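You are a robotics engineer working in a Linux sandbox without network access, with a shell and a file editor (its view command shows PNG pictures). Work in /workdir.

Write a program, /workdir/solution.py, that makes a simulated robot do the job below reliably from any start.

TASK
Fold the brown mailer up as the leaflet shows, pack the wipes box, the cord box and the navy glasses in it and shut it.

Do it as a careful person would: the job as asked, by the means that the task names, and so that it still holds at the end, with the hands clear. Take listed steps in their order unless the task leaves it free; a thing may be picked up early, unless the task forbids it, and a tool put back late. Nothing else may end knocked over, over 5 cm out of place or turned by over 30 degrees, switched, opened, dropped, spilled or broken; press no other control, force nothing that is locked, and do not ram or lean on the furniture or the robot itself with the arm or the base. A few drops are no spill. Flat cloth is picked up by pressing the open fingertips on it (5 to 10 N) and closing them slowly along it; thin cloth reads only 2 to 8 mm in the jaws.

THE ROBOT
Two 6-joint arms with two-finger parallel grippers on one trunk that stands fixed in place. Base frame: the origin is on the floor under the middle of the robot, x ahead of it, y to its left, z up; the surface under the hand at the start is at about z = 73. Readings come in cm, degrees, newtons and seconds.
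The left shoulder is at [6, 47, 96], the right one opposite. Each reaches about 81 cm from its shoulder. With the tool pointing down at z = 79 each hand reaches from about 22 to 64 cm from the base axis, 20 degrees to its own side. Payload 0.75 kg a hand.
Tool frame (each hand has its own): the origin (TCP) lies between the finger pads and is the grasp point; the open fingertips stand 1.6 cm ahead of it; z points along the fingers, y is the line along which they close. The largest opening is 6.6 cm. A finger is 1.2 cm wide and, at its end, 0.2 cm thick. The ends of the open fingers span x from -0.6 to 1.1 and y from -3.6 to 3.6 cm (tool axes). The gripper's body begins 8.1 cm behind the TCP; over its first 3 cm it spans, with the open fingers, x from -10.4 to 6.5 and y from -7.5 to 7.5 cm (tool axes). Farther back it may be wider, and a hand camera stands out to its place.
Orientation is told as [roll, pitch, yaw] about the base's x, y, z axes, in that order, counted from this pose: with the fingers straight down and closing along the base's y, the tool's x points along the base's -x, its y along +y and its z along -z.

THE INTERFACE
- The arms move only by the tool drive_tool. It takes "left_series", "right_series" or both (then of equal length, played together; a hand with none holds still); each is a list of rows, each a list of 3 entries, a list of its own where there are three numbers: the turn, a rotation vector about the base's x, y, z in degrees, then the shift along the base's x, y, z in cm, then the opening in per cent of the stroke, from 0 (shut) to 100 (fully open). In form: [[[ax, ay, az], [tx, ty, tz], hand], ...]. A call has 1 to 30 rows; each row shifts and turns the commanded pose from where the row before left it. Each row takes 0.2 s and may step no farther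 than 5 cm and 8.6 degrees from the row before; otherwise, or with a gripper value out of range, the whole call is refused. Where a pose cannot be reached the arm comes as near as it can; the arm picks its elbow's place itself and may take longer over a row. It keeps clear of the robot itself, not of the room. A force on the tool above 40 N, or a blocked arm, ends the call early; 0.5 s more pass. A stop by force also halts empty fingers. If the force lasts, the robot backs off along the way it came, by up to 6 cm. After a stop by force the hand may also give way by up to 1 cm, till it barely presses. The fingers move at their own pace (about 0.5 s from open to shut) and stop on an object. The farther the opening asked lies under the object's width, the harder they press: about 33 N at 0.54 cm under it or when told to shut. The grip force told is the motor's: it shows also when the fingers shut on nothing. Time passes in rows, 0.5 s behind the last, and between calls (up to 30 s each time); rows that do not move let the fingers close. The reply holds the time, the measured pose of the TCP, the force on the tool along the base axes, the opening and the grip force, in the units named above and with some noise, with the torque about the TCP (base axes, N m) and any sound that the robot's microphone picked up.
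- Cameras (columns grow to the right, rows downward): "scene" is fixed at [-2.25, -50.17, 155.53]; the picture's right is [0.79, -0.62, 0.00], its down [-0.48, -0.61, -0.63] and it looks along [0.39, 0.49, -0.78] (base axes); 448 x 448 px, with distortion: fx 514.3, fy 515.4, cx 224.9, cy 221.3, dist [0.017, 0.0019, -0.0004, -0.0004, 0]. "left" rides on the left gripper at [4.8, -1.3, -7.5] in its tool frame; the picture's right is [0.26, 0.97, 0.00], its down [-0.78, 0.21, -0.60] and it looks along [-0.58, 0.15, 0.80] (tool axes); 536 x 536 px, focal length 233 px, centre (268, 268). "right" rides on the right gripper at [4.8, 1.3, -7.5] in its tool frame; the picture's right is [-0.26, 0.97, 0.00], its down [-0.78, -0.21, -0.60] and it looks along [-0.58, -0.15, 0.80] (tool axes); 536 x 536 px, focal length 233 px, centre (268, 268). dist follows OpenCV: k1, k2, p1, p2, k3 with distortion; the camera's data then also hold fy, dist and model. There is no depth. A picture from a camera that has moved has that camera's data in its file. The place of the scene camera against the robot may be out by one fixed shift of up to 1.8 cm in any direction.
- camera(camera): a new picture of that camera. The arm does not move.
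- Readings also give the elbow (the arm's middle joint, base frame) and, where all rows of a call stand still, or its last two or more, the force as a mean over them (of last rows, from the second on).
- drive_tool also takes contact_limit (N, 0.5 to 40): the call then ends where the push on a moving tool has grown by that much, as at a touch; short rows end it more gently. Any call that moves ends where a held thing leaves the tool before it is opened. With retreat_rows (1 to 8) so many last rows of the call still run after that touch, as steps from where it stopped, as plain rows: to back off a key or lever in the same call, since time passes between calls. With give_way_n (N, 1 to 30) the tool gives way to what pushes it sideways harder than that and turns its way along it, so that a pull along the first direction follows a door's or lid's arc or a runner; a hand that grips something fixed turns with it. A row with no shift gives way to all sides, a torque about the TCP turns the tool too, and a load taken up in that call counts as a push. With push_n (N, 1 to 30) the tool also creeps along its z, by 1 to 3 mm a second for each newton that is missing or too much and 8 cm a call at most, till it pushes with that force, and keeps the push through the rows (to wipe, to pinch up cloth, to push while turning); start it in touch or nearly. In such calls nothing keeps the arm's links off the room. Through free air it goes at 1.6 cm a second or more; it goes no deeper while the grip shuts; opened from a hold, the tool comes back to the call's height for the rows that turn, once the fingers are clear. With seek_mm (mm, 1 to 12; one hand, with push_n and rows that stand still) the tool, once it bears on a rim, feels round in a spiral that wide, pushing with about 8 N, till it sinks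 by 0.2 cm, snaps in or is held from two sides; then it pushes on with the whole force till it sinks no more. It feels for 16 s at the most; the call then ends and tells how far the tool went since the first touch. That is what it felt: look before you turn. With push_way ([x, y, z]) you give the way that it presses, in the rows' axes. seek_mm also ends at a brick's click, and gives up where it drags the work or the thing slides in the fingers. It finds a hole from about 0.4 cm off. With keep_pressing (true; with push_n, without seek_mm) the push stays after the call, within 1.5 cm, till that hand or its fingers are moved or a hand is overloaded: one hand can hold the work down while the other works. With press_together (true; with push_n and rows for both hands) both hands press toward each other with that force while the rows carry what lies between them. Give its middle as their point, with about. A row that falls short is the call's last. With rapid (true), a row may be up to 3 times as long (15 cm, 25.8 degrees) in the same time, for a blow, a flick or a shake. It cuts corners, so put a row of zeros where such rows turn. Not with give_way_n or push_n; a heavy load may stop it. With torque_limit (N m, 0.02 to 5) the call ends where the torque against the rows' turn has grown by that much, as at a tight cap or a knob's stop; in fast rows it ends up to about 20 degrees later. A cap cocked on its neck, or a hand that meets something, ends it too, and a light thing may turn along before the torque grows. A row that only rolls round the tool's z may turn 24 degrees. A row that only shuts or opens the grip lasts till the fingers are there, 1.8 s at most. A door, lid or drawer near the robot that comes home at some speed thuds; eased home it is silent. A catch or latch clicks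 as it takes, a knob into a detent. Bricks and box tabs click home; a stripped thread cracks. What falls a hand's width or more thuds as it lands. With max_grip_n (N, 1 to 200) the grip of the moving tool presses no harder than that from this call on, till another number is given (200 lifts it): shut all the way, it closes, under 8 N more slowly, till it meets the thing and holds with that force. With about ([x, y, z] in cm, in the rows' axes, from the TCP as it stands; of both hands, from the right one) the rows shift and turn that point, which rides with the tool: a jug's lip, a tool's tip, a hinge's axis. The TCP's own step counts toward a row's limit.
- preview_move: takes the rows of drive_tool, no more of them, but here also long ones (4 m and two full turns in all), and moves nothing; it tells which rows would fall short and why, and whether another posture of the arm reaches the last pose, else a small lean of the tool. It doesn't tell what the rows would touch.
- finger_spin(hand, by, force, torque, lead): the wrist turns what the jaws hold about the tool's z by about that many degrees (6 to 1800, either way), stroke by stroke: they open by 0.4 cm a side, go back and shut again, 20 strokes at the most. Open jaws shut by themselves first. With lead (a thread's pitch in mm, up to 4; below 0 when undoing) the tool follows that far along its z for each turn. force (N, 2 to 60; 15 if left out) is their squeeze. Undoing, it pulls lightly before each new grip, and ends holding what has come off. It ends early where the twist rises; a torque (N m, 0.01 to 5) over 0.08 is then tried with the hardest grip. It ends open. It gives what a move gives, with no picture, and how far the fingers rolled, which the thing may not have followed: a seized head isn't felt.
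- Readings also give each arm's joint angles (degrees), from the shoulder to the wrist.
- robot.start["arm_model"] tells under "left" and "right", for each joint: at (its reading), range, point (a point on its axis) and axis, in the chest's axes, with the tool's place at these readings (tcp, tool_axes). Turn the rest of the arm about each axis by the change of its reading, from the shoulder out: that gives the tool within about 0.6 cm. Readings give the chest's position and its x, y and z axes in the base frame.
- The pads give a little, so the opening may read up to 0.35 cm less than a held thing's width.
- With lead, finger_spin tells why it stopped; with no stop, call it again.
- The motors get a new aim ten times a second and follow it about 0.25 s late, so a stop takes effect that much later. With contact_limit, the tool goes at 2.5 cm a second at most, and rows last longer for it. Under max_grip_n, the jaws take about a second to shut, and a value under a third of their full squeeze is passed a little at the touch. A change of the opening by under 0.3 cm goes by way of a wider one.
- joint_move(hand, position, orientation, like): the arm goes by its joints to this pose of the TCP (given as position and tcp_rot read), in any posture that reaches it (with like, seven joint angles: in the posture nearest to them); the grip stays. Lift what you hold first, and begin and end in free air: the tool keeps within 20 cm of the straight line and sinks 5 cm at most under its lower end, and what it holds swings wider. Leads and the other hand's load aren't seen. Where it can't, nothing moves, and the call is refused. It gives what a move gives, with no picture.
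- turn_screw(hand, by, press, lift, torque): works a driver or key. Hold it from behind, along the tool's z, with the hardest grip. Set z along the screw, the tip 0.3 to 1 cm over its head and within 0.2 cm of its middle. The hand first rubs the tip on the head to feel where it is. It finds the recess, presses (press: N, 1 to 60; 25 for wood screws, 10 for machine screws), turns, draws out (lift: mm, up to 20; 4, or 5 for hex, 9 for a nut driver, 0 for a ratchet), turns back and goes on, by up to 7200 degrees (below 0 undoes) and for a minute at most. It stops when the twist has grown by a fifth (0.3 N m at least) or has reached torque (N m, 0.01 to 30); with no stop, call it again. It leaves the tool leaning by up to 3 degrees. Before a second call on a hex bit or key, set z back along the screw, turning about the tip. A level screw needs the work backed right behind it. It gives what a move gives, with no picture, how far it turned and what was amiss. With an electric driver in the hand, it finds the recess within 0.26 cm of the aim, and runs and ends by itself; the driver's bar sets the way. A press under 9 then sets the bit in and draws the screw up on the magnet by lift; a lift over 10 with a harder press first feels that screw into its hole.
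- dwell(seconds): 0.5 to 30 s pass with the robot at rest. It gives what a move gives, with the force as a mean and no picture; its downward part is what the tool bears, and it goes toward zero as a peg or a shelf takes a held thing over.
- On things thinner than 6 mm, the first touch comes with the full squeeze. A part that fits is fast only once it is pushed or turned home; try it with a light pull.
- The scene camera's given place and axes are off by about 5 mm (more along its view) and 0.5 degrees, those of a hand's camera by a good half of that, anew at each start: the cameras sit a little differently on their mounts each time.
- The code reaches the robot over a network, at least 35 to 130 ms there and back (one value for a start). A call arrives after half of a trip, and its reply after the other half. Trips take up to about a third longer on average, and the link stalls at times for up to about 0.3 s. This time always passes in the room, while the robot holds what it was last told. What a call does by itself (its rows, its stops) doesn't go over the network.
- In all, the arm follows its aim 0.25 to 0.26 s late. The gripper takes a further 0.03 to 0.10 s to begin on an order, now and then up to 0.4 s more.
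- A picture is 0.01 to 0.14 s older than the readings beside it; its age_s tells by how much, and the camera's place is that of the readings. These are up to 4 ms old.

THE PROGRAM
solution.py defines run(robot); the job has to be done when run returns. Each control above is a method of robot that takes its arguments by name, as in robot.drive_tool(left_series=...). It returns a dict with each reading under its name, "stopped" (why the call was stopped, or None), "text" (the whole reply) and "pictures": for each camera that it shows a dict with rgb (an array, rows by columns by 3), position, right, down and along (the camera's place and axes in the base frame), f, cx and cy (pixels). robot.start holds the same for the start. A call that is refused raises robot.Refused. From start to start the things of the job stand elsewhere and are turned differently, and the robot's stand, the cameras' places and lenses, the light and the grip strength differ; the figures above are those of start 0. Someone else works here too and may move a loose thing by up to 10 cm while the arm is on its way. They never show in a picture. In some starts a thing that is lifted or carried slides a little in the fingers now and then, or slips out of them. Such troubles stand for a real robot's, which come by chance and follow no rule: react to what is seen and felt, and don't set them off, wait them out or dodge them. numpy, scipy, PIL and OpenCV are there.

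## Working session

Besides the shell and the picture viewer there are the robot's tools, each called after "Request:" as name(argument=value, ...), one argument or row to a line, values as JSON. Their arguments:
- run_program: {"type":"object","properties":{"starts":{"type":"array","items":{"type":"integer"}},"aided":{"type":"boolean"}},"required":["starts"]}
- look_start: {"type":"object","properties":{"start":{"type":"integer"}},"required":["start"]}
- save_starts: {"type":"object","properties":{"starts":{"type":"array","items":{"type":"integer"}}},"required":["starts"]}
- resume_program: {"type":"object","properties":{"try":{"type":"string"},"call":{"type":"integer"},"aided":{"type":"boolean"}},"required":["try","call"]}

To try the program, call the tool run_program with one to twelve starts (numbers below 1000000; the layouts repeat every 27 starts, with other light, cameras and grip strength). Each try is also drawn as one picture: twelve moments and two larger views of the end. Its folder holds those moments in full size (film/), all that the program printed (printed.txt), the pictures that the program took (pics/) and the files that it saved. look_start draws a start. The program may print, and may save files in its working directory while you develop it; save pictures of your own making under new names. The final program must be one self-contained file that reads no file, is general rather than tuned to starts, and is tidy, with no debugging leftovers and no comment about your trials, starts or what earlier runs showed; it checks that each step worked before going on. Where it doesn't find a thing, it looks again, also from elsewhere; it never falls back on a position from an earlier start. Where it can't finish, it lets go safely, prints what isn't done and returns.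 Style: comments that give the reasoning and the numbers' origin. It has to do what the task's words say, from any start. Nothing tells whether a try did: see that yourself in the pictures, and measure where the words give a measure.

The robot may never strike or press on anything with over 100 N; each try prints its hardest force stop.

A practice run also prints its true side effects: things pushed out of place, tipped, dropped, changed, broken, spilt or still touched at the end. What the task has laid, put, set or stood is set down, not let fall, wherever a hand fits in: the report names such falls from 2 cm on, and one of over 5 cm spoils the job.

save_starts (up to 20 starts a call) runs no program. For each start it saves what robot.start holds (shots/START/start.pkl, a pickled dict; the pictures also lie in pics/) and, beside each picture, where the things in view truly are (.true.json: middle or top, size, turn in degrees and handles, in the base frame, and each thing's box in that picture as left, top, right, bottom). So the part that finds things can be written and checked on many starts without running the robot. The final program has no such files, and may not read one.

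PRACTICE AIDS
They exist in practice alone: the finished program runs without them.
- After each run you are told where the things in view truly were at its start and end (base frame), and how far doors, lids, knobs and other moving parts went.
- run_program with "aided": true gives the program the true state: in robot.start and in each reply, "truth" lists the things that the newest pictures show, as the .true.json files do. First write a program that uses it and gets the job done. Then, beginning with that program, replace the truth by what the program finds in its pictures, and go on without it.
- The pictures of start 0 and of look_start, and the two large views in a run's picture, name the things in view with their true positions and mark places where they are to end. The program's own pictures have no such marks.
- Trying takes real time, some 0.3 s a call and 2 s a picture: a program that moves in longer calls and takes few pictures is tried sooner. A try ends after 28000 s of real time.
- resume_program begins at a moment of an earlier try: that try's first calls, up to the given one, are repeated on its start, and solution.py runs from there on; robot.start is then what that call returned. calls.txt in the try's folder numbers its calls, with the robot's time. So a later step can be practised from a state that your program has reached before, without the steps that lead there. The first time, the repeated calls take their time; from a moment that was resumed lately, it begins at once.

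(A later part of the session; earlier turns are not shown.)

```bash
cd /workdir && cat src/d_1hands.py src/d_3pack.py
```

```text
# ---------------------------------------------------------------- getting about and looking

CORNER = 0.55       # half the width of a fingertip
TRIES = 4
# The left hand's tip, heading, dip and roll for the first pictures. The wrist is turned in many
# ways, so that each joint's miscount shows by itself.
SURVEY = ((34, 12, 20, 0, 80, 0), (28, 17, 12, -90, 90, -45), (41, 13, 18, -60, 60, 0), (37, 13, 18, -30, 65, 170),
          (40, 24, 13, -120, 30, 0), (34, 24, 11, -90, 45, -135), (41, 13, 14, -120, 30, 180), (35, 25, 16, -65, 45, 140))
# Two places for a camera beside the mailer, some 30 degrees apart as seen from it.
STATIONS = ((-2, 27, 24), (13, 31, 15))


def lowest_spot(axes, gap):
    """The corner of the fingertips that meets a level surface first."""
    return vec(0.4 - CORNER * np.tanh(30 * axes[2, 0]), -gap / 2 * np.tanh(30 * axes[2, 1]), 0)


def deck_distance(points):
    """The robot's deck ends at x = 17.6 and has its top at z = 83.3."""
    return np.maximum(points[:, 0] - 17.6, points[:, 2] - 83.3).min()


class Hands:
    """Moves the hands round the mailer, and keeps up with how it lies."""

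    def __init__(self, robot):
        self.rig = Rig(robot)
        self.arms = self.rig.arms
        self.mailer = None  # as it should be now
        self.seen = None    # as it was at the last full look
        self.halted = False
        self.holds = {}     # where on the mailer a hand holds it down
        self.spot = None    # where the mailer has to lie for the work in hand

    def go(self, paths, **options):
        self.halted = False
        if not self.rig.move(paths, **options):
            raise Trouble("an arm was stopped")

    def work(self, paths, **options):
        """A stroke against the card. After a stop the further strokes are left out, up to the move that lets go."""
        holding = {side: arm.goal._replace(push=0.8 * arm.goal.push) for side, arm in self.arms.items() if side not in paths}
        if not self.halted and not self.rig.move(paths, **options):
            self.halted = True
            rep('!! halted', *SIDES)
            if holding:     # a stop ends the other hand's push too
                self.rig.move(holding)

    def place(self, paths, **options):
        if not self.rig.place(paths, **options):
            raise Trouble("an arm was stopped")

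    def clearance(self, side, pose):
        """How far a hand keeps from the mailer, the deck, and things up to 2 cm high on the table."""
        points = hand_points(side, pose)
        return min(self.mailer.distance(points), deck_distance(points), points[:, 2].min() - TABLE - 2)

    def route(self, side, start, end):
        """The way between two poses that keeps clear best: straight, or round the side."""
        arm, ways = self.arms[side], [[start, end]]
        other = KDTree(hand_points(-side, self.arms[-side].goal))
        for v, z in itertools.product((22, 30), (16, 11)):
            hub = self.mailer.pose(side, (-3, v, z), start.axes).tip
            middle = arm.between(start, end, 0.5)._replace(tip=hub)
            wide = [shifted(pose, side * Y * np.clip(side * (hub - pose.tip)[1], 0, 12)) for pose in (start, end)]
            ways += [[start, middle, end], [start, start._replace(tip=hub), end._replace(tip=hub), end],
                     [start, wide[0], middle, wide[1], end]]
        best, least = None, np.inf
        for way in ways:
            risk = 0.0
            for a, b in zip(way, way[1:]):
                count = int(max(np.linalg.norm(b.tip - a.tip) / 2.5, arm.swing(a, b) / 12)) + 1
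                for pose in (arm.between(a, b, (k + 0.5) / count) for k in range(count) if risk < least):
                    room = min(self.clearance(side, pose), arm.slack(pose) / 3 + 2,
                               other.query(hand_points(side, pose), distance_upper_bound=3)[0].min() - 1)
                    risk += max(0.0, 1.8 - room) ** 3
            if risk < least:
                best, least = way, risk
            if least < 0.2:
                break
        DEV_ROUTE(locals())
        return best

    def travel(self, targets, approach=0.0, within=2.0):
        """Bring hands to poses in free air: out along the fingers, across, and in along the fingers."""
        paths = {}
        for side, target in targets.items():
            here = backed(self.arms[side].goal, 0)
            clear = next((pose for pose in (backed(here, distance) for distance in range(8))
                          if self.clearance(side, pose) > 2), backed(here, 8))
            slowing = [backed(target, distance) for distance in (3, 1.5, 0.5, 0) if distance < approach]
            paths[side] = [here, *self.route(side, clear, backed(target, approach)), *slowing]
            self.holds.pop(side, None)
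        self.place(paths, within=within, pace=4.0)

    def withdraw(self):
        """Let go of whatever the hands hold or press on, and back them off."""
        order = sorted(self.arms.items(), key=lambda item: item[0] in self.holds)
        self.rig.carrying, self.halted, self.holds = False, False, {}
        for side, arm in order:
            pose = arm.pose()._replace(gap=min(arm.opening + 1.5, STROKE) if arm.opening > 0.1 else 0.0)
            self.rig.move({side: pose}, rest=2, max_grip_n=200)
            if self.mailer and self.clearance(side, pose) < 2:
                self.rig.move({side: backed(pose, 5)}, pace=1.5, free=True)

    def view(self, side):
        picture = self.rig.robot.camera(camera=NAME[side])["pictures"][NAME[side]]
        return View(self.arms[side], picture, self.arms[-side])

    def survey(self):
        """Calibrate on the flat blank. Gives the pictures."""
        for _ in range(3):
            views = []
            for *tip, heading, dip, roll in SURVEY:
                self.rig.move({side: Mailer(0, 0, 0).pose(side, tip, aim(heading, dip, roll), STROKE) for side in SIDES},
                              pace=4.0, rest=1, free=True)
                views += [self.view(side) for side in SIDES]
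            self.mailer = self.seen = calibrate(views)
            if self.mailer:
                return views
        raise Trouble("the flat mailer was not found")

    def lookout(self, side, station=STATIONS[0], target=(2, 0, 2)):
        """The pose that aims a hand's camera at a target; the fingers leave the most in view 8 degrees off their line.

        The stations go with the mailer only as far as the arms reach them well.
        """
        frame = Mailer(*np.clip(self.mailer.centre[:2], (30, -7), (40, 7)), 0)
        sight = (self.mailer.centre + self.mailer.axes @ target - frame.centre) * (1, side, 1) - station
        axes = aim(atan2(sight[1], sight[0]), atan2(-sight[2], np.hypot(*sight[:2])) + 8)
        return frame.pose(side, station, axes, STROKE, spot=mount(LEFT)[0] - TIP * Z)

    def look(self, expected=None):
        """Look at the mailer with the free hands; `expected` gives the creases that were just worked on."""
        self.mailer = self.mailer.folded(expected or {})
        corners = dict(zip(PANELS, self.mailer.corners()))
        middle = np.mean([corners[name].mean(0) for name in expected or ["lid"]], 0)
        target = np.minimum(0.6 * (middle - self.mailer.centre) @ self.mailer.axes, (12, 12, 4))
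        views = [self.view(side) for side in self.holds]
        free = [side for side in SIDES if side not in self.holds]
        for station in STATIONS[::-1]:
            self.travel({side: self.lookout(side, station, target) for side in free})
            views += [self.view(side) for side in free]
        self.follow(views, self.seen)
        self.seen = self.mailer
        return views

    def glance(self):
        """Check on the mailer from where the hands are."""
        self.follow([self.view(side) for side in SIDES], self.mailer)

    def follow(self, views, before):
        expected, found = self.mailer, track(views, self.mailer, before)
        if not found:
            raise Trouble("the mailer was not recognised")
        self.mailer = found
        if self.holds and np.linalg.norm(found.centre - expected.centre) > 2.5:
            raise Trouble("the mailer has got away from the holding hand")

    def realign(self):
        """Bring the mailer to its spot, square to the robot. The arms reach all of it only within these bounds."""
        for attempt in range(TRIES if self.spot else 0):
            ahead, aside = self.mailer.centre[:2] - self.spot
            if -1.1 < ahead < 1.4 and abs(aside) < 2 and abs(self.mailer.yaw) < 6:
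                return
            self.drag(attempt)

    def drag(self, attempt):
        """Slide the mailer under the fingertips: pressed on a side that lies flat, on the base beside one that is
        half raised, or on the top of one that stands."""
        def pressing(side, share):
            mailer = start.toward(*self.spot, share)
            outer = start.angles["outer", side]
            if start.angles["back"] < 5:
                point, heading, dip, roll = (8, 12, CARD), -90, 68, 180
            elif outer < 15:
                point, heading, dip, roll = (0, 15.0, CARD), -90, 68 if start.angles["back"] < 45 else 52, 180
            elif outer < 75:
                point, heading, dip, roll = (-0.3, 1.5, CARD), 0, 78, 180
            else:
                point, heading, dip, roll = (-1.7, 9.55, WALL + CARD), -90, 40, 0
            axes = aim(heading - side * mailer.yaw, dip, roll)
            return mailer.pose(side, point, axes, spot=lowest_spot(axes, 0))

        start = self.mailer
        self.travel({side: shifted(pressing(side, 0), 1.5 * Z) for side in SIDES}, 6, 0.3)
        paths, load = {}, -(10 + 2 * attempt) * Z
        for side in SIDES:
            poses = [pressing(side, share) for share in np.linspace(0, 1, 5)]
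            way = poses[-1].tip - poses[-2].tip
            pull = (5.0 + attempt) * way / (np.linalg.norm(way) + 0.05)
            paths[side] = [poses[0], poses[0]._replace(push=load), *(pose._replace(push=pull + load) for pose in poses[1:])]
        self.work(paths, pace=0.7)
        rep('dragged', *SIDES)
        self.go({side: [arm.pose()._replace(push=load), shifted(arm.pose(), 2 * Z)] for side, arm in self.arms.items()},
                pace=0.7, free=True)
        self.mailer = start.toward(*self.spot, 1)
        self.look()

    def until(self, done, step, *args):
        """Repeat a step till the mailer is seen to be as it should. Each step is told its try's number."""
        upset = None
        for attempt in range(TRIES + 1):
            try:
                if upset:
                    self.withdraw()
                    self.look()
                    upset = None
                # Once a fold has been tried again, a little less will do.
                if done({name: angle * (1 + 0.025 * max(attempt - 1, 0)) for name, angle in self.mailer.angles.items()}):
                    return
                if attempt < TRIES:
                    rep(f"== {step.__name__}{args} {attempt}")
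                    self.realign()
                    step(*args, attempt)
            except Trouble as trouble:
                rep(f"!! {trouble}", *SIDES)
                upset = trouble
        raise Trouble(f"the step '{step.__name__.replace('_', ' ')}' failed {TRIES} times")

    def hold_down(self, side, point, axes=aim(-90, 58, 180), gap=0.0):
        """Press the blank on the table with both fingertips; 22 N hold against a push of 10 N."""
        if self.holds.get(side) == point:
            return
        if -side in self.holds:
            self.travel({-side: self.lookout(-side)})
        pose = self.mailer.pose(side, (*point, CARD), axes, gap, spot=lowest_spot(axes, gap))
        self.travel({side: shifted(pose, 1.2 * Z)}, 8, 0.3)
        self.go({side: [pose, pose._replace(push=-22 * Z)]}, pace=0.5)
        # Friction adds to the reading, which has to keep well under the 40 N that stop the robot.
        excess = np.linalg.norm(self.arms[side].force) - 24
        if excess > 2:
            self.go({side: pose._replace(push=(min(excess, 6) - 22) * Z)})
        self.holds[side] = point
        rep("held", side)
        self.glance()


# ---------------------------------------------------------------- packing

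GRIP = 8        # newtons: ample for 40 g, and gentle on the glasses and the cartons
SEARCH = [(54, -22), (54, -37), (34, -38), (34, -23), (54, 20), (50, 33), (34, 24), (60, 8), (60, -8), (44, -52)]
Grip = namedtuple("Grip", "side point axes")


def gripping(grip, place, gap=0.0):
    """The hand's pose for a grip on a thing at a place."""
    return Pose(place.foot + rot_z(place.yaw) @ grip.point, rot_z(place.yaw) @ grip.axes, gap)


def at_height(pose, height):
    return shifted(pose, (TABLE + height - pose.tip[2]) * Z)


class Packer(Folder):
    def __init__(self, robot):
        super().__init__(robot)
        self.ground = None
        self.places = {}    # where each thing that is still to be packed was last seen
        self.source = None  # the hand that last gripped a thing, and its pose then

    def withdraw(self):
        """Before letting go, put back what a hand still carries."""
        if self.rig.carrying and self.arms[self.source[0]].opening > 1:
            side, pose = self.source
            self.rig.move({side: [at_height(self.arms[side].goal, 9.5), at_height(pose, 9.5), pose]}, pace=1.5)
        super().withdraw()

    def nearer_hand(self, point):
        return LEFT if point[1] > self.mailer.centre[1] else RIGHT

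    def overlook(self, point):
        """A picture from above that shows the table 8 cm to each side of a point, and 25 cm before and behind it."""
        side = self.nearer_hand(point)
        for aside in range(0, 30, 4):
            y = point[1] + side * aside
            farthest = shoulder(side)[0] + np.sqrt(54 ** 2 - min(abs(y - shoulder(side)[1]), 47) ** 2)
            pose = Pose(vec(np.clip(point[0], 30, farthest), y, TABLE + 17), aim(90 * side, 90), STROKE)
            if self.clearance(side, pose) > 2:
                break
        self.travel({side: pose})
        return self.view(side)

    def find(self, thing):
        """Look for a thing where it lay last, then wherever a part of it shows, then all over the table."""
        points, followed = ([self.places[thing].foot] if thing in self.places else []) + SEARCH, []
        while points:
            whole, place = spot_thing(self.overlook(points.pop(0)), thing)
            if whole:
                self.places[thing] = place
                DEV_THING(thing, place)
                return place
            if place and len(followed) < 8 and all(np.linalg.norm(place.foot - foot) > 3 for foot in followed):
                followed.append(place.foot)
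                points.insert(0, place.foot)
        raise Trouble(f"the {thing.name} was not found")

    def ease(self, grip, place):
        """How much room the joints and the hand have in a grip on a thing at a place; under 0.7 is too little."""
        pose, arm = gripping(grip, place, STROKE), self.arms[grip.side]
        room = min(arm.slack(pose), arm.slack(shifted(pose, 9 * Z))) / 2
        if room < 0.7:
            return room
        hand = np.vstack([hand_points(grip.side, shifted(pose, up * Z)) for up in (0, 7)])
        return min(room, self.mailer.distance(hand), deck_distance(hand), 3)

    def best_grip(self, thing, place):
        """How to take a thing, if it can be: a box across its width, the glasses across one rim."""
        if thing is GLASSES:
            holds, points = [aim(0, 90, 0), aim(0, 90, 180)], [vec(-3.2, 0, 0.9), vec(3.2, 0, 0.9)]
        else:
            holds, points = [aim(heading, 70, roll) for heading in (0, 180) for roll in (0, 180)], [vec(0, 0, 0.55)]

        def merit(grip):
            roll = self.arms[grip.side].joints_for(gripping(grip, place))[5]
            return self.ease(grip, place) - abs(roll) / 200 + grip.side * place.foot[1] / 20

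        grips = itertools.starmap(Grip, itertools.product(SIDES, points, holds))
        return max((grip for grip in grips if self.ease(grip, place) > 0.7), key=merit, default=None)

    def pick(self, thing, place, grip, attempt):
        """Grip a thing, with two last looks on the way down. Gives its place."""
        side = grip.side
        self.travel({side: shifted(gripping(grip, place, STROKE), 7 * Z)}, 0, 0.3)
        for last in (False, True):
            whole, seen = spot_thing(self.view(side), thing)
            rep(f'hover {whole} {seen and (seen.foot - place.foot)[:2]}')
            there = seen and np.linalg.norm(seen.foot - place.foot) < 2.5
            if not there and (whole or attempt % 2 == 0):
                self.places[thing] = seen or place
                raise Trouble(f"the {thing.name} is no longer where it was")
            if whole and (not last or np.linalg.norm(seen.foot - place.foot) > 0.5):
                place = Place(seen.foot, place.yaw + wrap(seen.yaw - place.yaw, 180))
            DEV_THING(thing, place)
            pose = gripping(grip, place, STROKE)
            self.place({side: at_height(pose, thing.size[2] + 1.2)}, within=0.2)
        self.place({side: pose}, pace=1.0, within=0.25)
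        self.go({side: pose._replace(gap=0.0)}, rest=5, max_grip_n=GRIP)
        rep('grip', side)
        if abs(self.arms[side].opening - thing.size[1] + 0.2) > 0.6:
            raise Trouble(f"the {thing.name} was missed")
        self.rig.carrying, self.source = True, (side, pose._replace(gap=0.0))
        return place

    def put(self, side, pose):
        """Lower what the hand holds till it rests, and open the fingers a little."""
        self.go({side: [shifted(pose, Z), pose._replace(push=-2 * Z)]}, pace=0.8)
        rep('set', side)
        self.rig.carrying = False
        self.go({side: pose._replace(gap=self.arms[side].opening + 1.0)}, rest=2, max_grip_n=200)

    def free_place(self, thing, places, barred):
        """The nearest place outside the barred cells where a thing has room and can be gripped, if there is one."""
        ground, place = self.ground, places[thing]
        grip = self.best_grip(thing, place)
        others = ground.cover([corners_of(other, there, 1.0) for other, there in places.items() if other is not thing])
        taken = ground.clutter | grown(~ground.table, 2) | others | ground.cover(self.mailer.corners())
        # What can be gripped is carried over the blank and the other things; anything else has to slide.
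        in_way = (ground.clutter if grip else taken) & ~ground.cover([corners_of(thing, place, 0.5)])
        options = []
        for spin in range(-60, 61, 15) if grip else [0]:
            feet = ground.room_for(corners_of(thing, Place(0, place.yaw + spin), 1.2), taken | barred)
            options += [(np.linalg.norm(foot - place.foot) + abs(spin) / 15, Place(foot, place.yaw + spin)) for foot in feet]
        for _, new in sorted(options, key=lambda option: option[0])[:400]:
            hold = grip or self.best_grip(thing, new)
            way = np.vstack([corners_of(thing, place), corners_of(thing, new)])
            if hold and self.ease(hold, new) > 2.5 and not (ground.cover([way]) & in_way).any():
                return new
        return None

    def move_aside(self, thing, barred, attempt):
        """Take a thing to the nearest free place. A box that is too far off to grip slides under the fingertips."""
        place = self.find(thing)
        grip, new = self.best_grip(thing, place), self.free_place(thing, self.places, barred)
        if not new:
            raise Trouble(f"there is no room for the {thing.name}")
        rep(f'aside {new}')
        if grip:
            place = self.pick(thing, place, grip, attempt)
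            self.go({grip.side: [shifted(gripping(grip, there), 3.5 * Z) for there in (place, new)]}, pace=1.5)
            self.put(grip.side, gripping(grip, new))
        else:
            side = self.nearer_hand(place.foot)
            reach = place.foot - shoulder(side)
            axes = aim(atan2(reach[1], reach[0]), np.interp(np.hypot(*reach[:2]), (52, 70), (70, 42)))
            first, last = (Pose(there.foot + thing.size[2] * Z - axes @ lowest_spot(axes, 0), axes, 2.4) for there in (place, new))
            load, pull = -(5 + attempt) * Z, 2 * unit(new.foot - place.foot)
            self.travel({side: shifted(first, Z)}, 4, 0.3)
            self.go({side: [first, first._replace(push=load), last._replace(push=load + pull), last._replace(push=load),
                            shifted(last, 2 * Z)]}, pace=0.7, free=True)
        self.places[thing] = new
        self.find(thing)

    def work_area(self, y, hand):
        """The cells which the blank and the low parts of the hands pass over, for folding at that y."""
        def patch(x, us, vs):
            return np.array([(x + u, y + v) for u in us for v in vs])

        stages = [self.mailer.toward(NEAR, y, share).corners() for share in np.linspace(0, 1, 4)]
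        swept = [np.vstack(panel) for panel in zip(*stages)] + [patch(NEAR, (0, FAR - NEAR + 5.5), (-SIDE_END, SIDE_END))]
        # Fingers get under the side strips' ends, and a camera passes low beside the tuck flap.
        return grown(self.ground.cover(swept), 1) | self.ground.cover(
            [patch(FAR, (-4.5, 2), (-27.3, 27.3)), patch(NEAR, (18.5, 24), (0, 20 * hand))])

    def make_room(self, views):
        """Choose how far to the left to fold and which hand lifts the lid, and move aside what is to be packed
        if it lies there."""
        def in_way(thing, area):
            return (self.ground.cover([corners_of(thing, self.places[thing])]) & area).sum() > 2

        def cost(plan):
            area = self.work_area(*plan)
            under = self.ground.cover([np.array([(FAR + u, plan[0] + v) for u in (-4, 2) for v in (-25, 25)])])
            return (abs(plan[0] - plan[1]) / 8 + sum(in_way(thing, area) for thing in THINGS)
                    + (area & grown(self.ground.clutter, 2)).sum() / 30 + (under & ~self.ground.table).sum() / 8)

        def can_clear(area):
            places = dict(self.places)
            for thing in THINGS:
                if in_way(thing, area):
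                    places[thing] = self.free_place(thing, places, area)
                    if not places[thing]:
                        return False
            return True

        views = views + [self.overlook(point) for point in SEARCH[:6]]
        for thing in THINGS:
            sightings = (spot_thing(view, thing) for view in views[::-1])
            self.places[thing] = next((place for whole, place in sightings if whole), None) or self.find(thing)
        self.ground = Ground(views, self.mailer, self.places)
        # Both arms can do all steps while the mailer is within 7 cm of the middle.
        plans = sorted(((y * hand, hand) for y in range(-2, 8) for hand in SIDES), key=cost)
        plan = next((plan for plan in plans if can_clear(self.work_area(*plan))), plans[0])
        area = self.work_area(*plan)
        rep(f'spot {plan} cost {cost(plan):.1f}')
        for thing in THINGS:
            self.until(lambda _: not in_way(thing, area), self.move_aside, thing, area)
        return plan

    def berth(self, thing, grip):
        """The hand's pose that lays the boxes side by side on the bottom, or the glasses across them."""
        mailer = self.mailer
        if thing is not GLASSES:
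            foot = mailer.centre + mailer.axes @ vec(0.3, 3.1 if thing is CORD else -3.1, CARD)
            return gripping(grip, Place(foot, mailer.yaw + (0 if grip.axes[0, 2] > 0 else 180)))
        foot = mailer.centre + mailer.axes @ vec(0.4, 0, CARD + WIPES.size[2] + 0.3)
        pose = max((gripping(grip, Place(foot, mailer.yaw + yaw)) for yaw in (90, -90)), key=self.arms[grip.side].slack)
        # Leaning the hand toward the robot keeps it off the lid.
        return pose._replace(axes=turn(-8 * mailer.axes[:, 1]) @ pose.axes)

    def is_packed(self, thing, views):
        if any(lies_inside(view, thing, self.mailer) for view in views if view.place[2] > TABLE + 16):
            del self.places[thing]
        return thing not in self.places

    def pack(self, thing, attempt):
        # After a slip the thing may have dropped into the tray.
        if attempt and self.is_packed(thing, self.look()):
            return
        place = self.find(thing)
        grip = self.best_grip(thing, place)
        if not grip:
            return self.move_aside(thing, False, attempt)
        self.pick(thing, place, grip, attempt)
        side, arm = grip.side, self.arms[grip.side]
        self.go({side: shifted(arm.goal, 7 * Z)}, pace=1.5)
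        self.travel({side: shifted(at_height(self.berth(thing, grip), 9.5), -2 * self.mailer.axes[:, 0])})
        self.glance()
        goal = self.berth(thing, grip)
        self.place({side: at_height(goal, 8.5)})
        self.put(side, goal)
        over = shifted(at_height(arm.goal, 9.5), -2 * self.mailer.axes[:, 0])
        self.go({side: [at_height(arm.goal, 8.5), over, over._replace(gap=STROKE)]}, pace=1.5, rest=2, free=True)
        self.is_packed(thing, [self.view(side), *self.look()])
```

```bash
cd /workdir && cat src/d_4shut.py src/a_core.py
```

```text
# ---------------------------------------------------------------- shutting

class Job(Packer):
    def __init__(self, robot):
        super().__init__(robot)
        self.undone = ["folding the mailer", *(f"packing the {thing.name}" for thing in THINGS), "shutting the lid"]

    def on_tuck(self, side, **angles):
        return self.mailer.folded(angles).on(side, "tuck", (25.0, 4.6), tool_axes(vec(-sin(12), -cos(12), 0), X))

    def on_wing(self, side, angle):
        return self.mailer.folded({("wing", LEFT): angle}).on(
            side, ("wing", LEFT), (15.7, 11.6), tool_axes(vec(-sin(55), -cos(55), 0), Y))

    def clip(self, side, angle, behind, out=0.0, radius=3.4, **angles):
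        """One fingertip on a wing that stands at an angle, the other behind the lid."""
        _, v, z = Mailer(0, 0, 0, {("wing", LEFT): angle}).point(("wing", LEFT), 0, WING_CREASE + radius, 0)
        return self.mailer.folded(angles).on(side, "lid", (16.6, v + out + 0.1, (z - behind) / 2),
                                             tool_axes(vec(-sin(30), -cos(30), 0), X), z + behind)

    def pinch(self, side, pose):
        self.travel({side: pose._replace(gap=3.5)}, 7, 0.25)
        self.go({side: pose}, rest=2, max_grip_n=200)
        rep('pinch', side)
        if self.arms[side].opening < CARD / 3:
            raise Trouble("the fingers missed the card")

    def let_go(self, side):
        pose = self.arms[side].goal._replace(gap=3.0, push=np.zeros(3))
        self.go({side: pose}, rest=2)
        self.go({side: backed(pose, 7)}, free=True)
        rep('let go')

    def crease_tuck(self, side, attempt):
        """Twist the tuck flap over. The other hand holds the lid by a wing, or the box would swing up."""
        start = self.mailer.angles["tuck"]
        self.pinch(-side, self.on_wing(-side, self.mailer.angles["wing", -side]))
        self.pinch(side, self.on_tuck(side))
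        self.go({side: [self.on_tuck(side, tuck=angle) for angle in np.linspace(start, 118 + 4 * attempt, 8)]})
        rep('tuck', side)
        self.go({side: [self.on_tuck(side, tuck=angle) for angle in (100, 85, 70, 56)]})
        self.let_go(side)
        self.let_go(-side)
        self.look({"tuck": 55})

    def fold_wing(self, side, lower, attempt):
        """Twist a wing half way, then clip it flat on the lid so that it stays square.

        With `lower`, the clip then also swings the lid down and back, which leaves it leaning forward.
        """
        start = self.mailer.angles["wing", side]
        self.pinch(-side, self.on_tuck(-side))
        if start < 35:
            self.pinch(side, self.on_wing(side, start))
            self.go({side: [self.on_wing(side, angle) for angle in (*np.linspace(start, 96, 6), 80, 62, 48)]})
            self.let_go(side)
            start = 48
        self.mailer = self.mailer.folded({("wing", side): start})
        radius = np.interp(start, (55, 80), (3.4, 5.8))
        self.travel({side: self.clip(side, start - 5, np.interp(start, (55, 80), (1.5, 0.6)), 4, radius)}, 0, 0.3)
        self.place({side: self.clip(side, start - 5, 1.5, 1)}, within=0.2)
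        self.go({side: [self.clip(side, angle, 1.5) for angle in (50, 70, 90, 105)]}, pace=0.5)
        rep('105', side)
        self.go({side: [self.clip(side, angle, 0.0) for angle in (125, 145, 160, 168)]}, pace=0.3)
        self.go({side: self.clip(side, 170, 0.0)._replace(gap=0.0)}, rest=8 + 6 * attempt, max_grip_n=12)
        rep('clip', side)
        lid = self.mailer.angles["lid"]
        if lower:
            self.let_go(-side)
            way = [self.clip(side, 170, 0.0, lid=angle)._replace(gap=0.0, push=-2 * Z)
                   for angle in (*np.linspace(lid, 58, 6), 46, 35, 24)]
            self.go({side: way[:6]})
            rep('58', side)
            self.go({side: way[6:]})
            lid = 24
        self.go({side: [self.clip(side, *stage, lid=lid) for stage in (
            (160, 0.1, 0, 3.4), (140, 0.3, 0, 4.4), (110, 0.5, 0, 5.8), (90, 0.6, 1, 5.8), (90, 0.6, 7, 5.8))]},
            pace=0.7, free=True)
        if not lower:
            self.let_go(-side)
        self.look({("wing", side): 95, "lid": lid})

    def on_lid(self, side, lid, force):
        point = self.mailer.folded({"lid": lid}).point("lid", TUCK_CREASE - 4.2, 1.0, 0)
        return self.mailer.pose(side, point, rot_y(np.interp(lid, (68, 85), (0, 12))) @ aim(-90, 62), 6.0, -force * Z, (0, 3.0, 0))

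    def enter_tuck(self, side):
        """Pinch over the ridge of lid and tuck flap, and steer the flap in behind the front wall."""
        def ridge(tuck, lid, gap=6.0, pitch=0.0, force=0.0, clear=0.0):
            near = self.mailer.folded({"tuck": tuck, "lid": lid}).point("tuck", TUCK_CREASE + 3.4, 1.0, -clear)
            push = force * vec(-cos(lid + tuck), 0, -sin(lid + tuck) - 0.3)
            return self.mailer.pose(side, near, rot_y(-pitch) @ aim(-90, 62 + 0.35 * pitch), gap, push, (0, -gap / 2, 0))

        # The other hand holds the box down by the top of a side wall, ahead of where the wing comes down.
        axes = aim(-90, 38)
        hold = self.mailer.pose(-side, (-1.7, 9.55, 6.6), axes, 4.6, spot=lowest_spot(axes, 0))
        self.travel({-side: shifted(hold, 0.8 * Z)}, 4, 0.12)
        self.go({-side: [hold, hold._replace(push=-18 * Z)]}, pace=0.5)
        self.holds[-side] = (-1.7, 9.55)
        rep('held', -side)
        self.glance()
        tuck, lid = self.mailer.angles["tuck"], self.mailer.angles["lid"]
        self.travel({side: ridge(tuck, lid, clear=1.0)}, 2, 0.2)
        self.go({side: [ridge(tuck, lid), ridge(tuck + 15, 42, force=1.5), ridge(95, 46, force=3), ridge(112, 48, force=4)]},
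                pace=0.4, rest=1, max_grip_n=200)
        rep('112', side)
        self.go({side: [ridge(118, 54, 4.6, 14, 4), ridge(118, 60, 4.3, 20, 3), ridge(116, 66, 4.3, 24, 3)]},
                pace=0.3, turn_pace=3, rest=1)
        rep('entered', side)
        self.go({side: [self.on_lid(side, 68, 3), self.on_lid(side, 76, 4)]}, pace=0.5, rest=1)
        rep('76', side)
        self.go({-side: backed(hold, 5)}, pace=1, free=True)
        self.holds.clear()

    def shut_lid(self, side, attempt):
        """Press the lid shut, once the tuck flap is behind the front wall."""
        lid = self.mailer.angles["lid"]
        if lid < 66:
            self.enter_tuck(side)
        else:
            self.travel({side: shifted(self.on_lid(side, lid, 0), Z)}, 3, 0.3)
        self.work({side: [self.on_lid(side, 85, 5), self.on_lid(side, 91, 8 + 2 * attempt)]}, pace=0.5, rest=2)
        rep('shut', side)
        self.go({side: shifted(self.on_lid(side, 91, 0), 6 * Z)}, pace=1, free=True)
        self.look({"back": 90, "lid": 90, "tuck": 90})

    def is_shut(self):
        angles = self.mailer.angles
        return angles["back"] + angles["lid"] > 174 and angles["tuck"] > 80

    def shut(self):
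        """Steps 6 and 7 of the leaflet: wings and tuck flap folded, lid shut."""
        self.until(lambda angles: angles["tuck"] > 42, self.crease_tuck, RIGHT)
        self.until(lambda angles: angles["wing", LEFT] > 85, self.fold_wing, LEFT, False)
        self.until(lambda angles: angles["wing", RIGHT] > 85 and angles["lid"] > 10, self.fold_wing, RIGHT, True)
        # The lowered lid is in the way of dragging, and one hand reaches it well within 4 cm of the spot.
        if np.linalg.norm(self.mailer.centre[:2] - self.spot) < 4 and abs(self.mailer.yaw) < 12:
            self.spot = None
        self.until(lambda _: self.is_shut(), self.shut_lid, RIGHT)

    def do(self):
        self.fold_tray(*self.make_room(self.survey()))
        self.undone.pop(0)
        self.holds.clear()
        self.look()
        for thing in THINGS:
            self.until(lambda _: thing not in self.places, self.pack, thing)
            self.undone.pop(0)
        self.shut()
        self.undone.pop(0)

    def stand_clear(self):
        """Let go, and lift both hands well away from the work."""
        self.withdraw()
        for side, arm in self.arms.items():
            raised = at_height(arm.goal, max(arm.goal.tip[2] - TABLE, 16))
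            self.rig.move({side: [shifted(raised, 4 * side * Y), shifted(raised, 10 * side * Y)]}, free=True)


def run(robot):
    job = Job(robot)
    try:
        job.do()
    except (Trouble, robot.Refused) as trouble:
        print(f"Stopped because {trouble}. Not done: {', '.join(job.undone)}.")
        job.stand_clear()
    else:
        print("The mailer is folded, packed and shut.")
import itertools
import re
from collections import namedtuple
from functools import cache, cached_property

import cv2
import numpy as np
from scipy.linalg import block_diag
from scipy.optimize import least_squares
from scipy.spatial import KDTree
from scipy.spatial.transform import Rotation

# ---------------------------------------------------------------- geometry
# Lengths are in cm, angles in degrees and forces in newtons throughout.

X, Y, Z = np.eye(3)
LEFT, RIGHT = 1, -1
SIDES = (LEFT, RIGHT)
NAME = {LEFT: "left", RIGHT: "right"}


class Trouble(Exception):
    """A step could not be done; the text says which."""


def vec(*values):
    return np.array(values, float)


def unit(v):
    return np.asarray(v, float) / np.linalg.norm(v)


def sin(angle):
    return np.sin(np.radians(angle))


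def cos(angle):
    return np.cos(np.radians(angle))


def atan2(y, x):
    return np.degrees(np.arctan2(y, x))


def wrap(angle, period=360.0):
    return (angle + period / 2) % period - period / 2


def rot_x(a):
    c, s = cos(a), sin(a)
    return np.array([[1, 0, 0], [0, c, -s], [0, s, c]])


def rot_y(a):
    c, s = cos(a), sin(a)
    return np.array([[c, 0, s], [0, 1, 0], [-s, 0, c]])


def rot_z(a):
    c, s = cos(a), sin(a)
    return np.array([[c, -s, 0], [s, c, 0], [0, 0, 1]])


def turn(rotation_vector):
    return Rotation.from_rotvec(rotation_vector, degrees=True).as_matrix()


def turn_of(matrix):
    return Rotation.from_matrix(matrix).as_rotvec(degrees=True)


def tool_axes(along, x_hint):
    """The tool's axes with the fingers along a direction and x as near to a hint as can be."""
    z = unit(along)
    x = unit(x_hint - z * (x_hint @ z))
    return np.column_stack([x, np.cross(z, x), z])


# ---------------------------------------------------------------- the arms
# Link lengths and joint ranges are those of robot.start["arm_model"].

ELBOW = vec(5.955, 0, 30)
FOREARM, HAND = 30.0, 19.97
TIP = 1.6                       # the fingertips stand this far ahead of the TCP
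STROKE = 6.6
FLANGE = np.array([[0, 0, 1.0], [0, 1, 0], [-1, 0, 0]])
JOINT_LOW, JOINT_HIGH = vec(-175, -104, 2, -175, -105, -175), vec(175, 70, 178, 175, 126, 175)
# The joints are springs with friction. Measured as command minus reading: degrees lost to
# friction, degrees of sag per N m of weight, and degrees given per N m from outside.
FRICTION = vec(0.29, 0.62, 0.52, 0.07, 0.11, 0.29)
SAG = vec(0, -0.11, -0.24, -1.2, -0.6, -0.8)
GIVE = vec(0.6, 0.22, 0.25, 0.72, 0.72, 1.0)

# A hand's goal: the point between the fingertips, the tool's axes, the opening, the force to exert.
Pose = namedtuple("Pose", "tip axes gap push", defaults=(np.zeros(3),))


def shoulder(side):
    return vec(6, 47 * side, 96)


def chain(side, q):
    """TCP, tool axes, and a point and the axis of each joint, at the joint angles q."""
    waist = rot_z(q[0])
    upper = waist @ rot_y(q[1])
    fore = upper @ rot_y(q[2] - 90)
    rolled = fore @ rot_x(q[3])
    hand = rolled @ rot_y(q[4]) @ rot_x(q[5])
    root = shoulder(side)
    elbow = root + upper @ ELBOW
    wrist = elbow + fore[:, 0] * FOREARM
    points = np.array([root, root, elbow, wrist, wrist, wrist])
    axes = np.array([Z, waist[:, 1], waist[:, 1], fore[:, 0], rolled[:, 1], hand[:, 0]])
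    return wrist + hand[:, 0] * HAND, hand @ FLANGE, points, axes


def solve_joints(side, tcp, axes, near=None):
    """The joint angles for a pose: with the wrist bent down, or the way that is nearer to `near`."""
    reach = tcp - axes[:, 2] * HAND - shoulder(side)
    upper, bend = np.linalg.norm(ELBOW), atan2(ELBOW[0], ELBOW[2])
    span = min(np.linalg.norm(reach), upper + FOREARM - 1e-6)
    lift = np.degrees(np.arccos((upper ** 2 + span ** 2 - FOREARM ** 2) / (2 * upper * span)))
    inner = np.degrees(np.arccos((upper ** 2 + FOREARM ** 2 - span ** 2) / (2 * upper * FOREARM)))
    arm = vec(atan2(reach[1], reach[0]), atan2(np.hypot(*reach[:2]), reach[2]) - lift - bend,
              180 - inner + bend)
    w = (rot_z(arm[0]) @ rot_y(arm[1] + arm[2] - 90)).T @ axes @ FLANGE.T
    wrist = vec(atan2(w[1, 0], -w[2, 0]), atan2(np.hypot(w[1, 0], w[2, 0]), w[0, 0]),
                atan2(w[0, 1], w[0, 2]))
    flipped = wrap(wrist * vec(1, -1, 1) + vec(180, 0, 180))
    if near is not None and abs(flipped - near[3:]).sum() < abs(wrist - near[3:]).sum():
        wrist = flipped
    return np.r_[arm, wrist]


def hand_parts(side, pose):
    """The hand as convex pieces, each by its corners: fingers, rail, motor block, camera, wrist."""
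    def block(x, y, z):
        return np.array(list(itertools.product(x, y, z)), float)

    half = pose.gap / 2
    # Distance behind the tip, half width and thickness of a finger, as the cameras show them.
    finger = np.vstack([block((-width, width), (half, half + thickness), (-back,))
                        for back, width, thickness in ((0, 0.55, 0.2), (4, 1.7, 2.1), (6.6, 2.7, 2.85), (9.3, 2.8, 2.85))])
    parts = (finger, finger * (1, -1, 1), block((-3, 3), (-7.5, 7.5), (-9.5, -13.6)),
             block((-10.8, -3), (-2.1, 2.1), (-10.6, -16.1)),
             block((3, 6.6), vec(-0.9, 0.9) - 1.3 * side, (-8.7, -11.1)), block((-3.2, 3), (-3, 3), (-13.6, -23.6)))
    return [part @ pose.axes.T + pose.tip for part in parts]


@cache
def hand_skin(side, gap):
    """Points on the hand, about a centimetre and a half apart, in its own axes."""
    share = np.linspace(0, 1, 9)[:, None, None, None]
    parts = hand_parts(side, Pose(np.zeros(3), np.eye(3), gap))
    points = np.vstack(parts + [(part[:, None] * share + part * (1 - share)).reshape(-1, 3) for part in parts])
    return points[np.unique(np.round(points / 1.6), axis=0, return_index=True)[1]]


def hand_points(side, pose):
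    return hand_skin(side, round(pose.gap)) @ pose.axes.T + pose.tip


def backed(pose, distance):
    """The pose drawn back along the fingers, with no force."""
    return pose._replace(tip=pose.tip - pose.axes[:, 2] * distance, push=np.zeros(3))


def shifted(pose, shift):
    return pose._replace(tip=pose.tip + shift, push=np.zeros(3))


class Arm:
    """Turns true poses into the commands that bring a soft, slightly miscounted arm there."""

    def __init__(self, side, reading):
        self.side, self.name = side, NAME[side]
        self.miscount = np.zeros(6)     # true joint angles minus read ones
        self.askew = np.zeros(6)        # turn and shift of the camera on its mount
        self.grey = np.full(3, 140.0)   # the bare table's colour to that camera
        self.drag = np.zeros(6)         # which way each joint last moved, from -1 to 1
        self.read(reading)
        self.goal = self.pose()
        self.resume()

    def read(self, reading):
        angles = np.delete(reading[self.name + "_joint angles"], 2).astype(float)
        angles[[0, 3, 5]] *= -self.side
        self.read_tcp = vec(*reading[self.name + "_position"])
        self.read_axes = Rotation.from_euler(
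            "xyz", reading[self.name + "_tcp_rot"], degrees=True).as_matrix() @ np.diag([-1, 1, -1])
        self.joints = solve_joints(self.side, self.read_tcp, self.read_axes, angles)
        self.opening = reading[self.name + "_opening"]
        self.force = vec(*reading.get(self.name + "_mean force", reading[self.name + "_wrist_force"]))

    def pose(self):
        """Where the hand truly is."""
        tcp, axes = chain(self.side, self.joints + self.miscount)[:2]
        return Pose(tcp + axes[:, 2] * TIP, axes, self.opening)

    def miss(self, pose):
        return np.linalg.norm(self.pose().tip - pose.tip)

    def is_free(self):
        """In free air a hand reads under 5 N, unless friction shows in that; 7 N push it off by 0.5 cm or more."""
        return np.linalg.norm(self.force) < 7 or self.miss(self.goal) < 0.4

    def resume(self, push=np.zeros(3)):
        """Plan on from where the hand is, exerting that force."""
        self.goal = self.pose()._replace(gap=self.goal.gap, push=push)
        self.planned = self.joints
        self.command = self.command_for(self.joints, push)

    def joints_for(self, pose, near=None):
        tcp = pose.tip - pose.axes[:, 2] * TIP
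        return solve_joints(self.side, tcp, pose.axes, near) - self.miscount

    def slack(self, pose):
        """How many degrees the joints keep from their ends, and the wrist from its dead point."""
        q = self.joints_for(pose)
        return min((q - JOINT_LOW).min(), (JOINT_HIGH - q).min(), q[2] - 14, q[4] - 14)

    def command_for(self, q, push):
        tcp, axes, points, pivots = chain(self.side, q)
        # Weight (N), centre and last carrying joint of the upper arm, the forearm and the hand.
        links = ((7.7, points[1] + 0.75 * (points[2] - points[1]), 1),
                 (7.3, points[2] + pivots[3] * 18.8, 2), (7.0, points[3] + axes @ vec(-2.2, 0, 9.8), 5))
        weight = sum((np.cross(centre - points, -load * Z) * pivots).sum(1) * (np.arange(6) <= last)
                     for load, centre, last in links) / 100
        outside = (np.cross(tcp + axes[:, 2] * TIP - points, push) * pivots).sum(1) / 100
        return chain(self.side, q + SAG * weight + FRICTION * self.drag + GIVE * outside)[:2]

    def step(self, pose):
        """The turn and shift of the command that take the hand on to a pose close by."""
        q = self.joints_for(pose, self.planned)
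        self.drag = np.clip(self.drag + (q - self.planned) / 0.06, -1, 1)
        before, self.command = self.command, self.command_for(q, pose.push)
        self.planned, self.goal = q, pose
        return turn_of(self.command[1] @ before[1].T), self.command[0] - before[0]

    def between(self, a, b, share):
        """A pose on the straight way from a to b.

        Wide turns follow the joints, which keeps the wrist clear of its dead point.
        """
        spin = turn_of(b.axes @ a.axes.T)
        axes = turn(spin * share) @ a.axes
        if self.swing(a, b) > 30:
            first, last = self.joints_for(a), self.joints_for(b)
            axes = chain(self.side, first + (last - first) * share + self.miscount)[1]
        return Pose(a.tip + (b.tip - a.tip) * share, axes, a.gap + (b.gap - a.gap) * share,
                    a.push + (b.push - a.push) * share)

    def swing(self, a, b):
        """How far the joint that turns most has to turn from a to b."""
        return abs(self.joints_for(b) - self.joints_for(a)).max()


class Rig:
    """Both arms, moved together along lists of poses."""

    def __init__(self, robot):
        self.robot = robot
        self.arms = {side: Arm(side, robot.start) for side in SIDES}
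        self.clicks = 0
        self.carrying = False

    def move(self, paths, pace=3.0, turn_pace=7.0, rest=0, free=False, **options):
        """Follow paths {side: poses} in step, at `pace` cm a row. False if the robot stopped short.

        With free, the hands end in free air, and their readings correct the planning.
        """
        paths = {side: [self.arms[side].goal, *([path] if isinstance(path, Pose) else path)]
                 for side, path in paths.items()}
        stages = []
        for index in range(1, max(map(len, paths.values()))):
            legs = {side: (path + path[-1:] * index)[index - 1:index + 1] for side, path in paths.items()}
            count = int(max(max(np.linalg.norm(b.tip - a.tip) / pace, np.linalg.norm(b.push - a.push) / 8,
                                self.arms[side].swing(a, b) / turn_pace)
                            for side, (a, b) in legs.items())) + 1
            stages += [{side: self.arms[side].between(a, b, k / count) for side, (a, b) in legs.items()}
                       for k in range(1, count + 1)]
        stages += stages[-1:] * rest
        while stages:
            stages = self.play(stages, options)
        if stages is None:
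            return False
        if free:
            loose = [side for side in paths if self.arms[side].is_free()]
            for side in loose:
                self.arms[side].resume()
            return len(loose) == len(paths)
        return True

    def play(self, stages, options):
        """Send as many stages as fit in one call. Gives those that remain, None if the way is barred."""
        rows, owners = {side: [] for side in stages[0]}, []
        for number, stage in enumerate(stages, 1):
            steps = {side: self.arms[side].step(pose) for side, pose in stage.items()}
            # A row may hold 8.6 degrees and 5 cm at the most, and a call 30 rows.
            parts = int(max(max(np.linalg.norm(spin) / 8.4, np.linalg.norm(shift) / 4.8)
                            for spin, shift in steps.values())) + 1
            for side, (spin, shift) in steps.items():
                opening = float(np.clip(stage[side].gap / STROKE * 100, 0, 100))
                rows[side] += [[(spin / parts).tolist(), (shift / parts).tolist(), opening]] * parts
            owners += [number] * parts
            if len(owners) > 26:
                break
        reply = self.robot.drive_tool(**{NAME[side] + "_series": rows[side] for side in rows}, **options)
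        self.clicks += reply["text"].count("click")
        still = {side: (arm.read_tcp, arm.read_axes) for side, arm in self.arms.items()
                 if all(np.linalg.norm(row[1]) < 0.01 for row in rows.get(side, ()))}
        for arm in self.arms.values():
            arm.read(reply)
        # A stop resets the commands of both hands, a pose out of reach that of the one.
        goals = {side: arm.goal for side, arm in self.arms.items()}
        reset = [arm for arm in self.arms.values()
                 if reply["stopped"] or arm.name + " hand out of reach" in reply["text"]]
        for arm in reset:
            arm.resume(-arm.force)
            arm.command = still.get(arm.side, arm.command)
        # Card that gives way between the fingers is taken for a lost load: both hands then go on.
        slid = re.search(r"stopped in row (\d+).*held thing left", reply["text"])
        if slid and not self.carrying:
            number = owners[min(int(slid[1]), len(owners)) - 1]
            return [{**goals, **stage} for stage in stages[min(number, len(stages) - 1):]]
        return None if reset else stages[owners[-1]:]

    def place(self, paths, within=0.1, **options):
        """Move through free air, and correct until the readings agree with the last poses."""
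        ends = {side: path if isinstance(path, Pose) else path[-1] for side, path in paths.items()}
        for _ in range(3):
            if not self.move(paths, free=True, **options):
                return False
            paths = {side: end for side, end in ends.items() if self.arms[side].miss(end) > within}
            if not paths:
                break
        return all(self.arms[side].miss(end) < 0.6 for side, end in paths.items())
```

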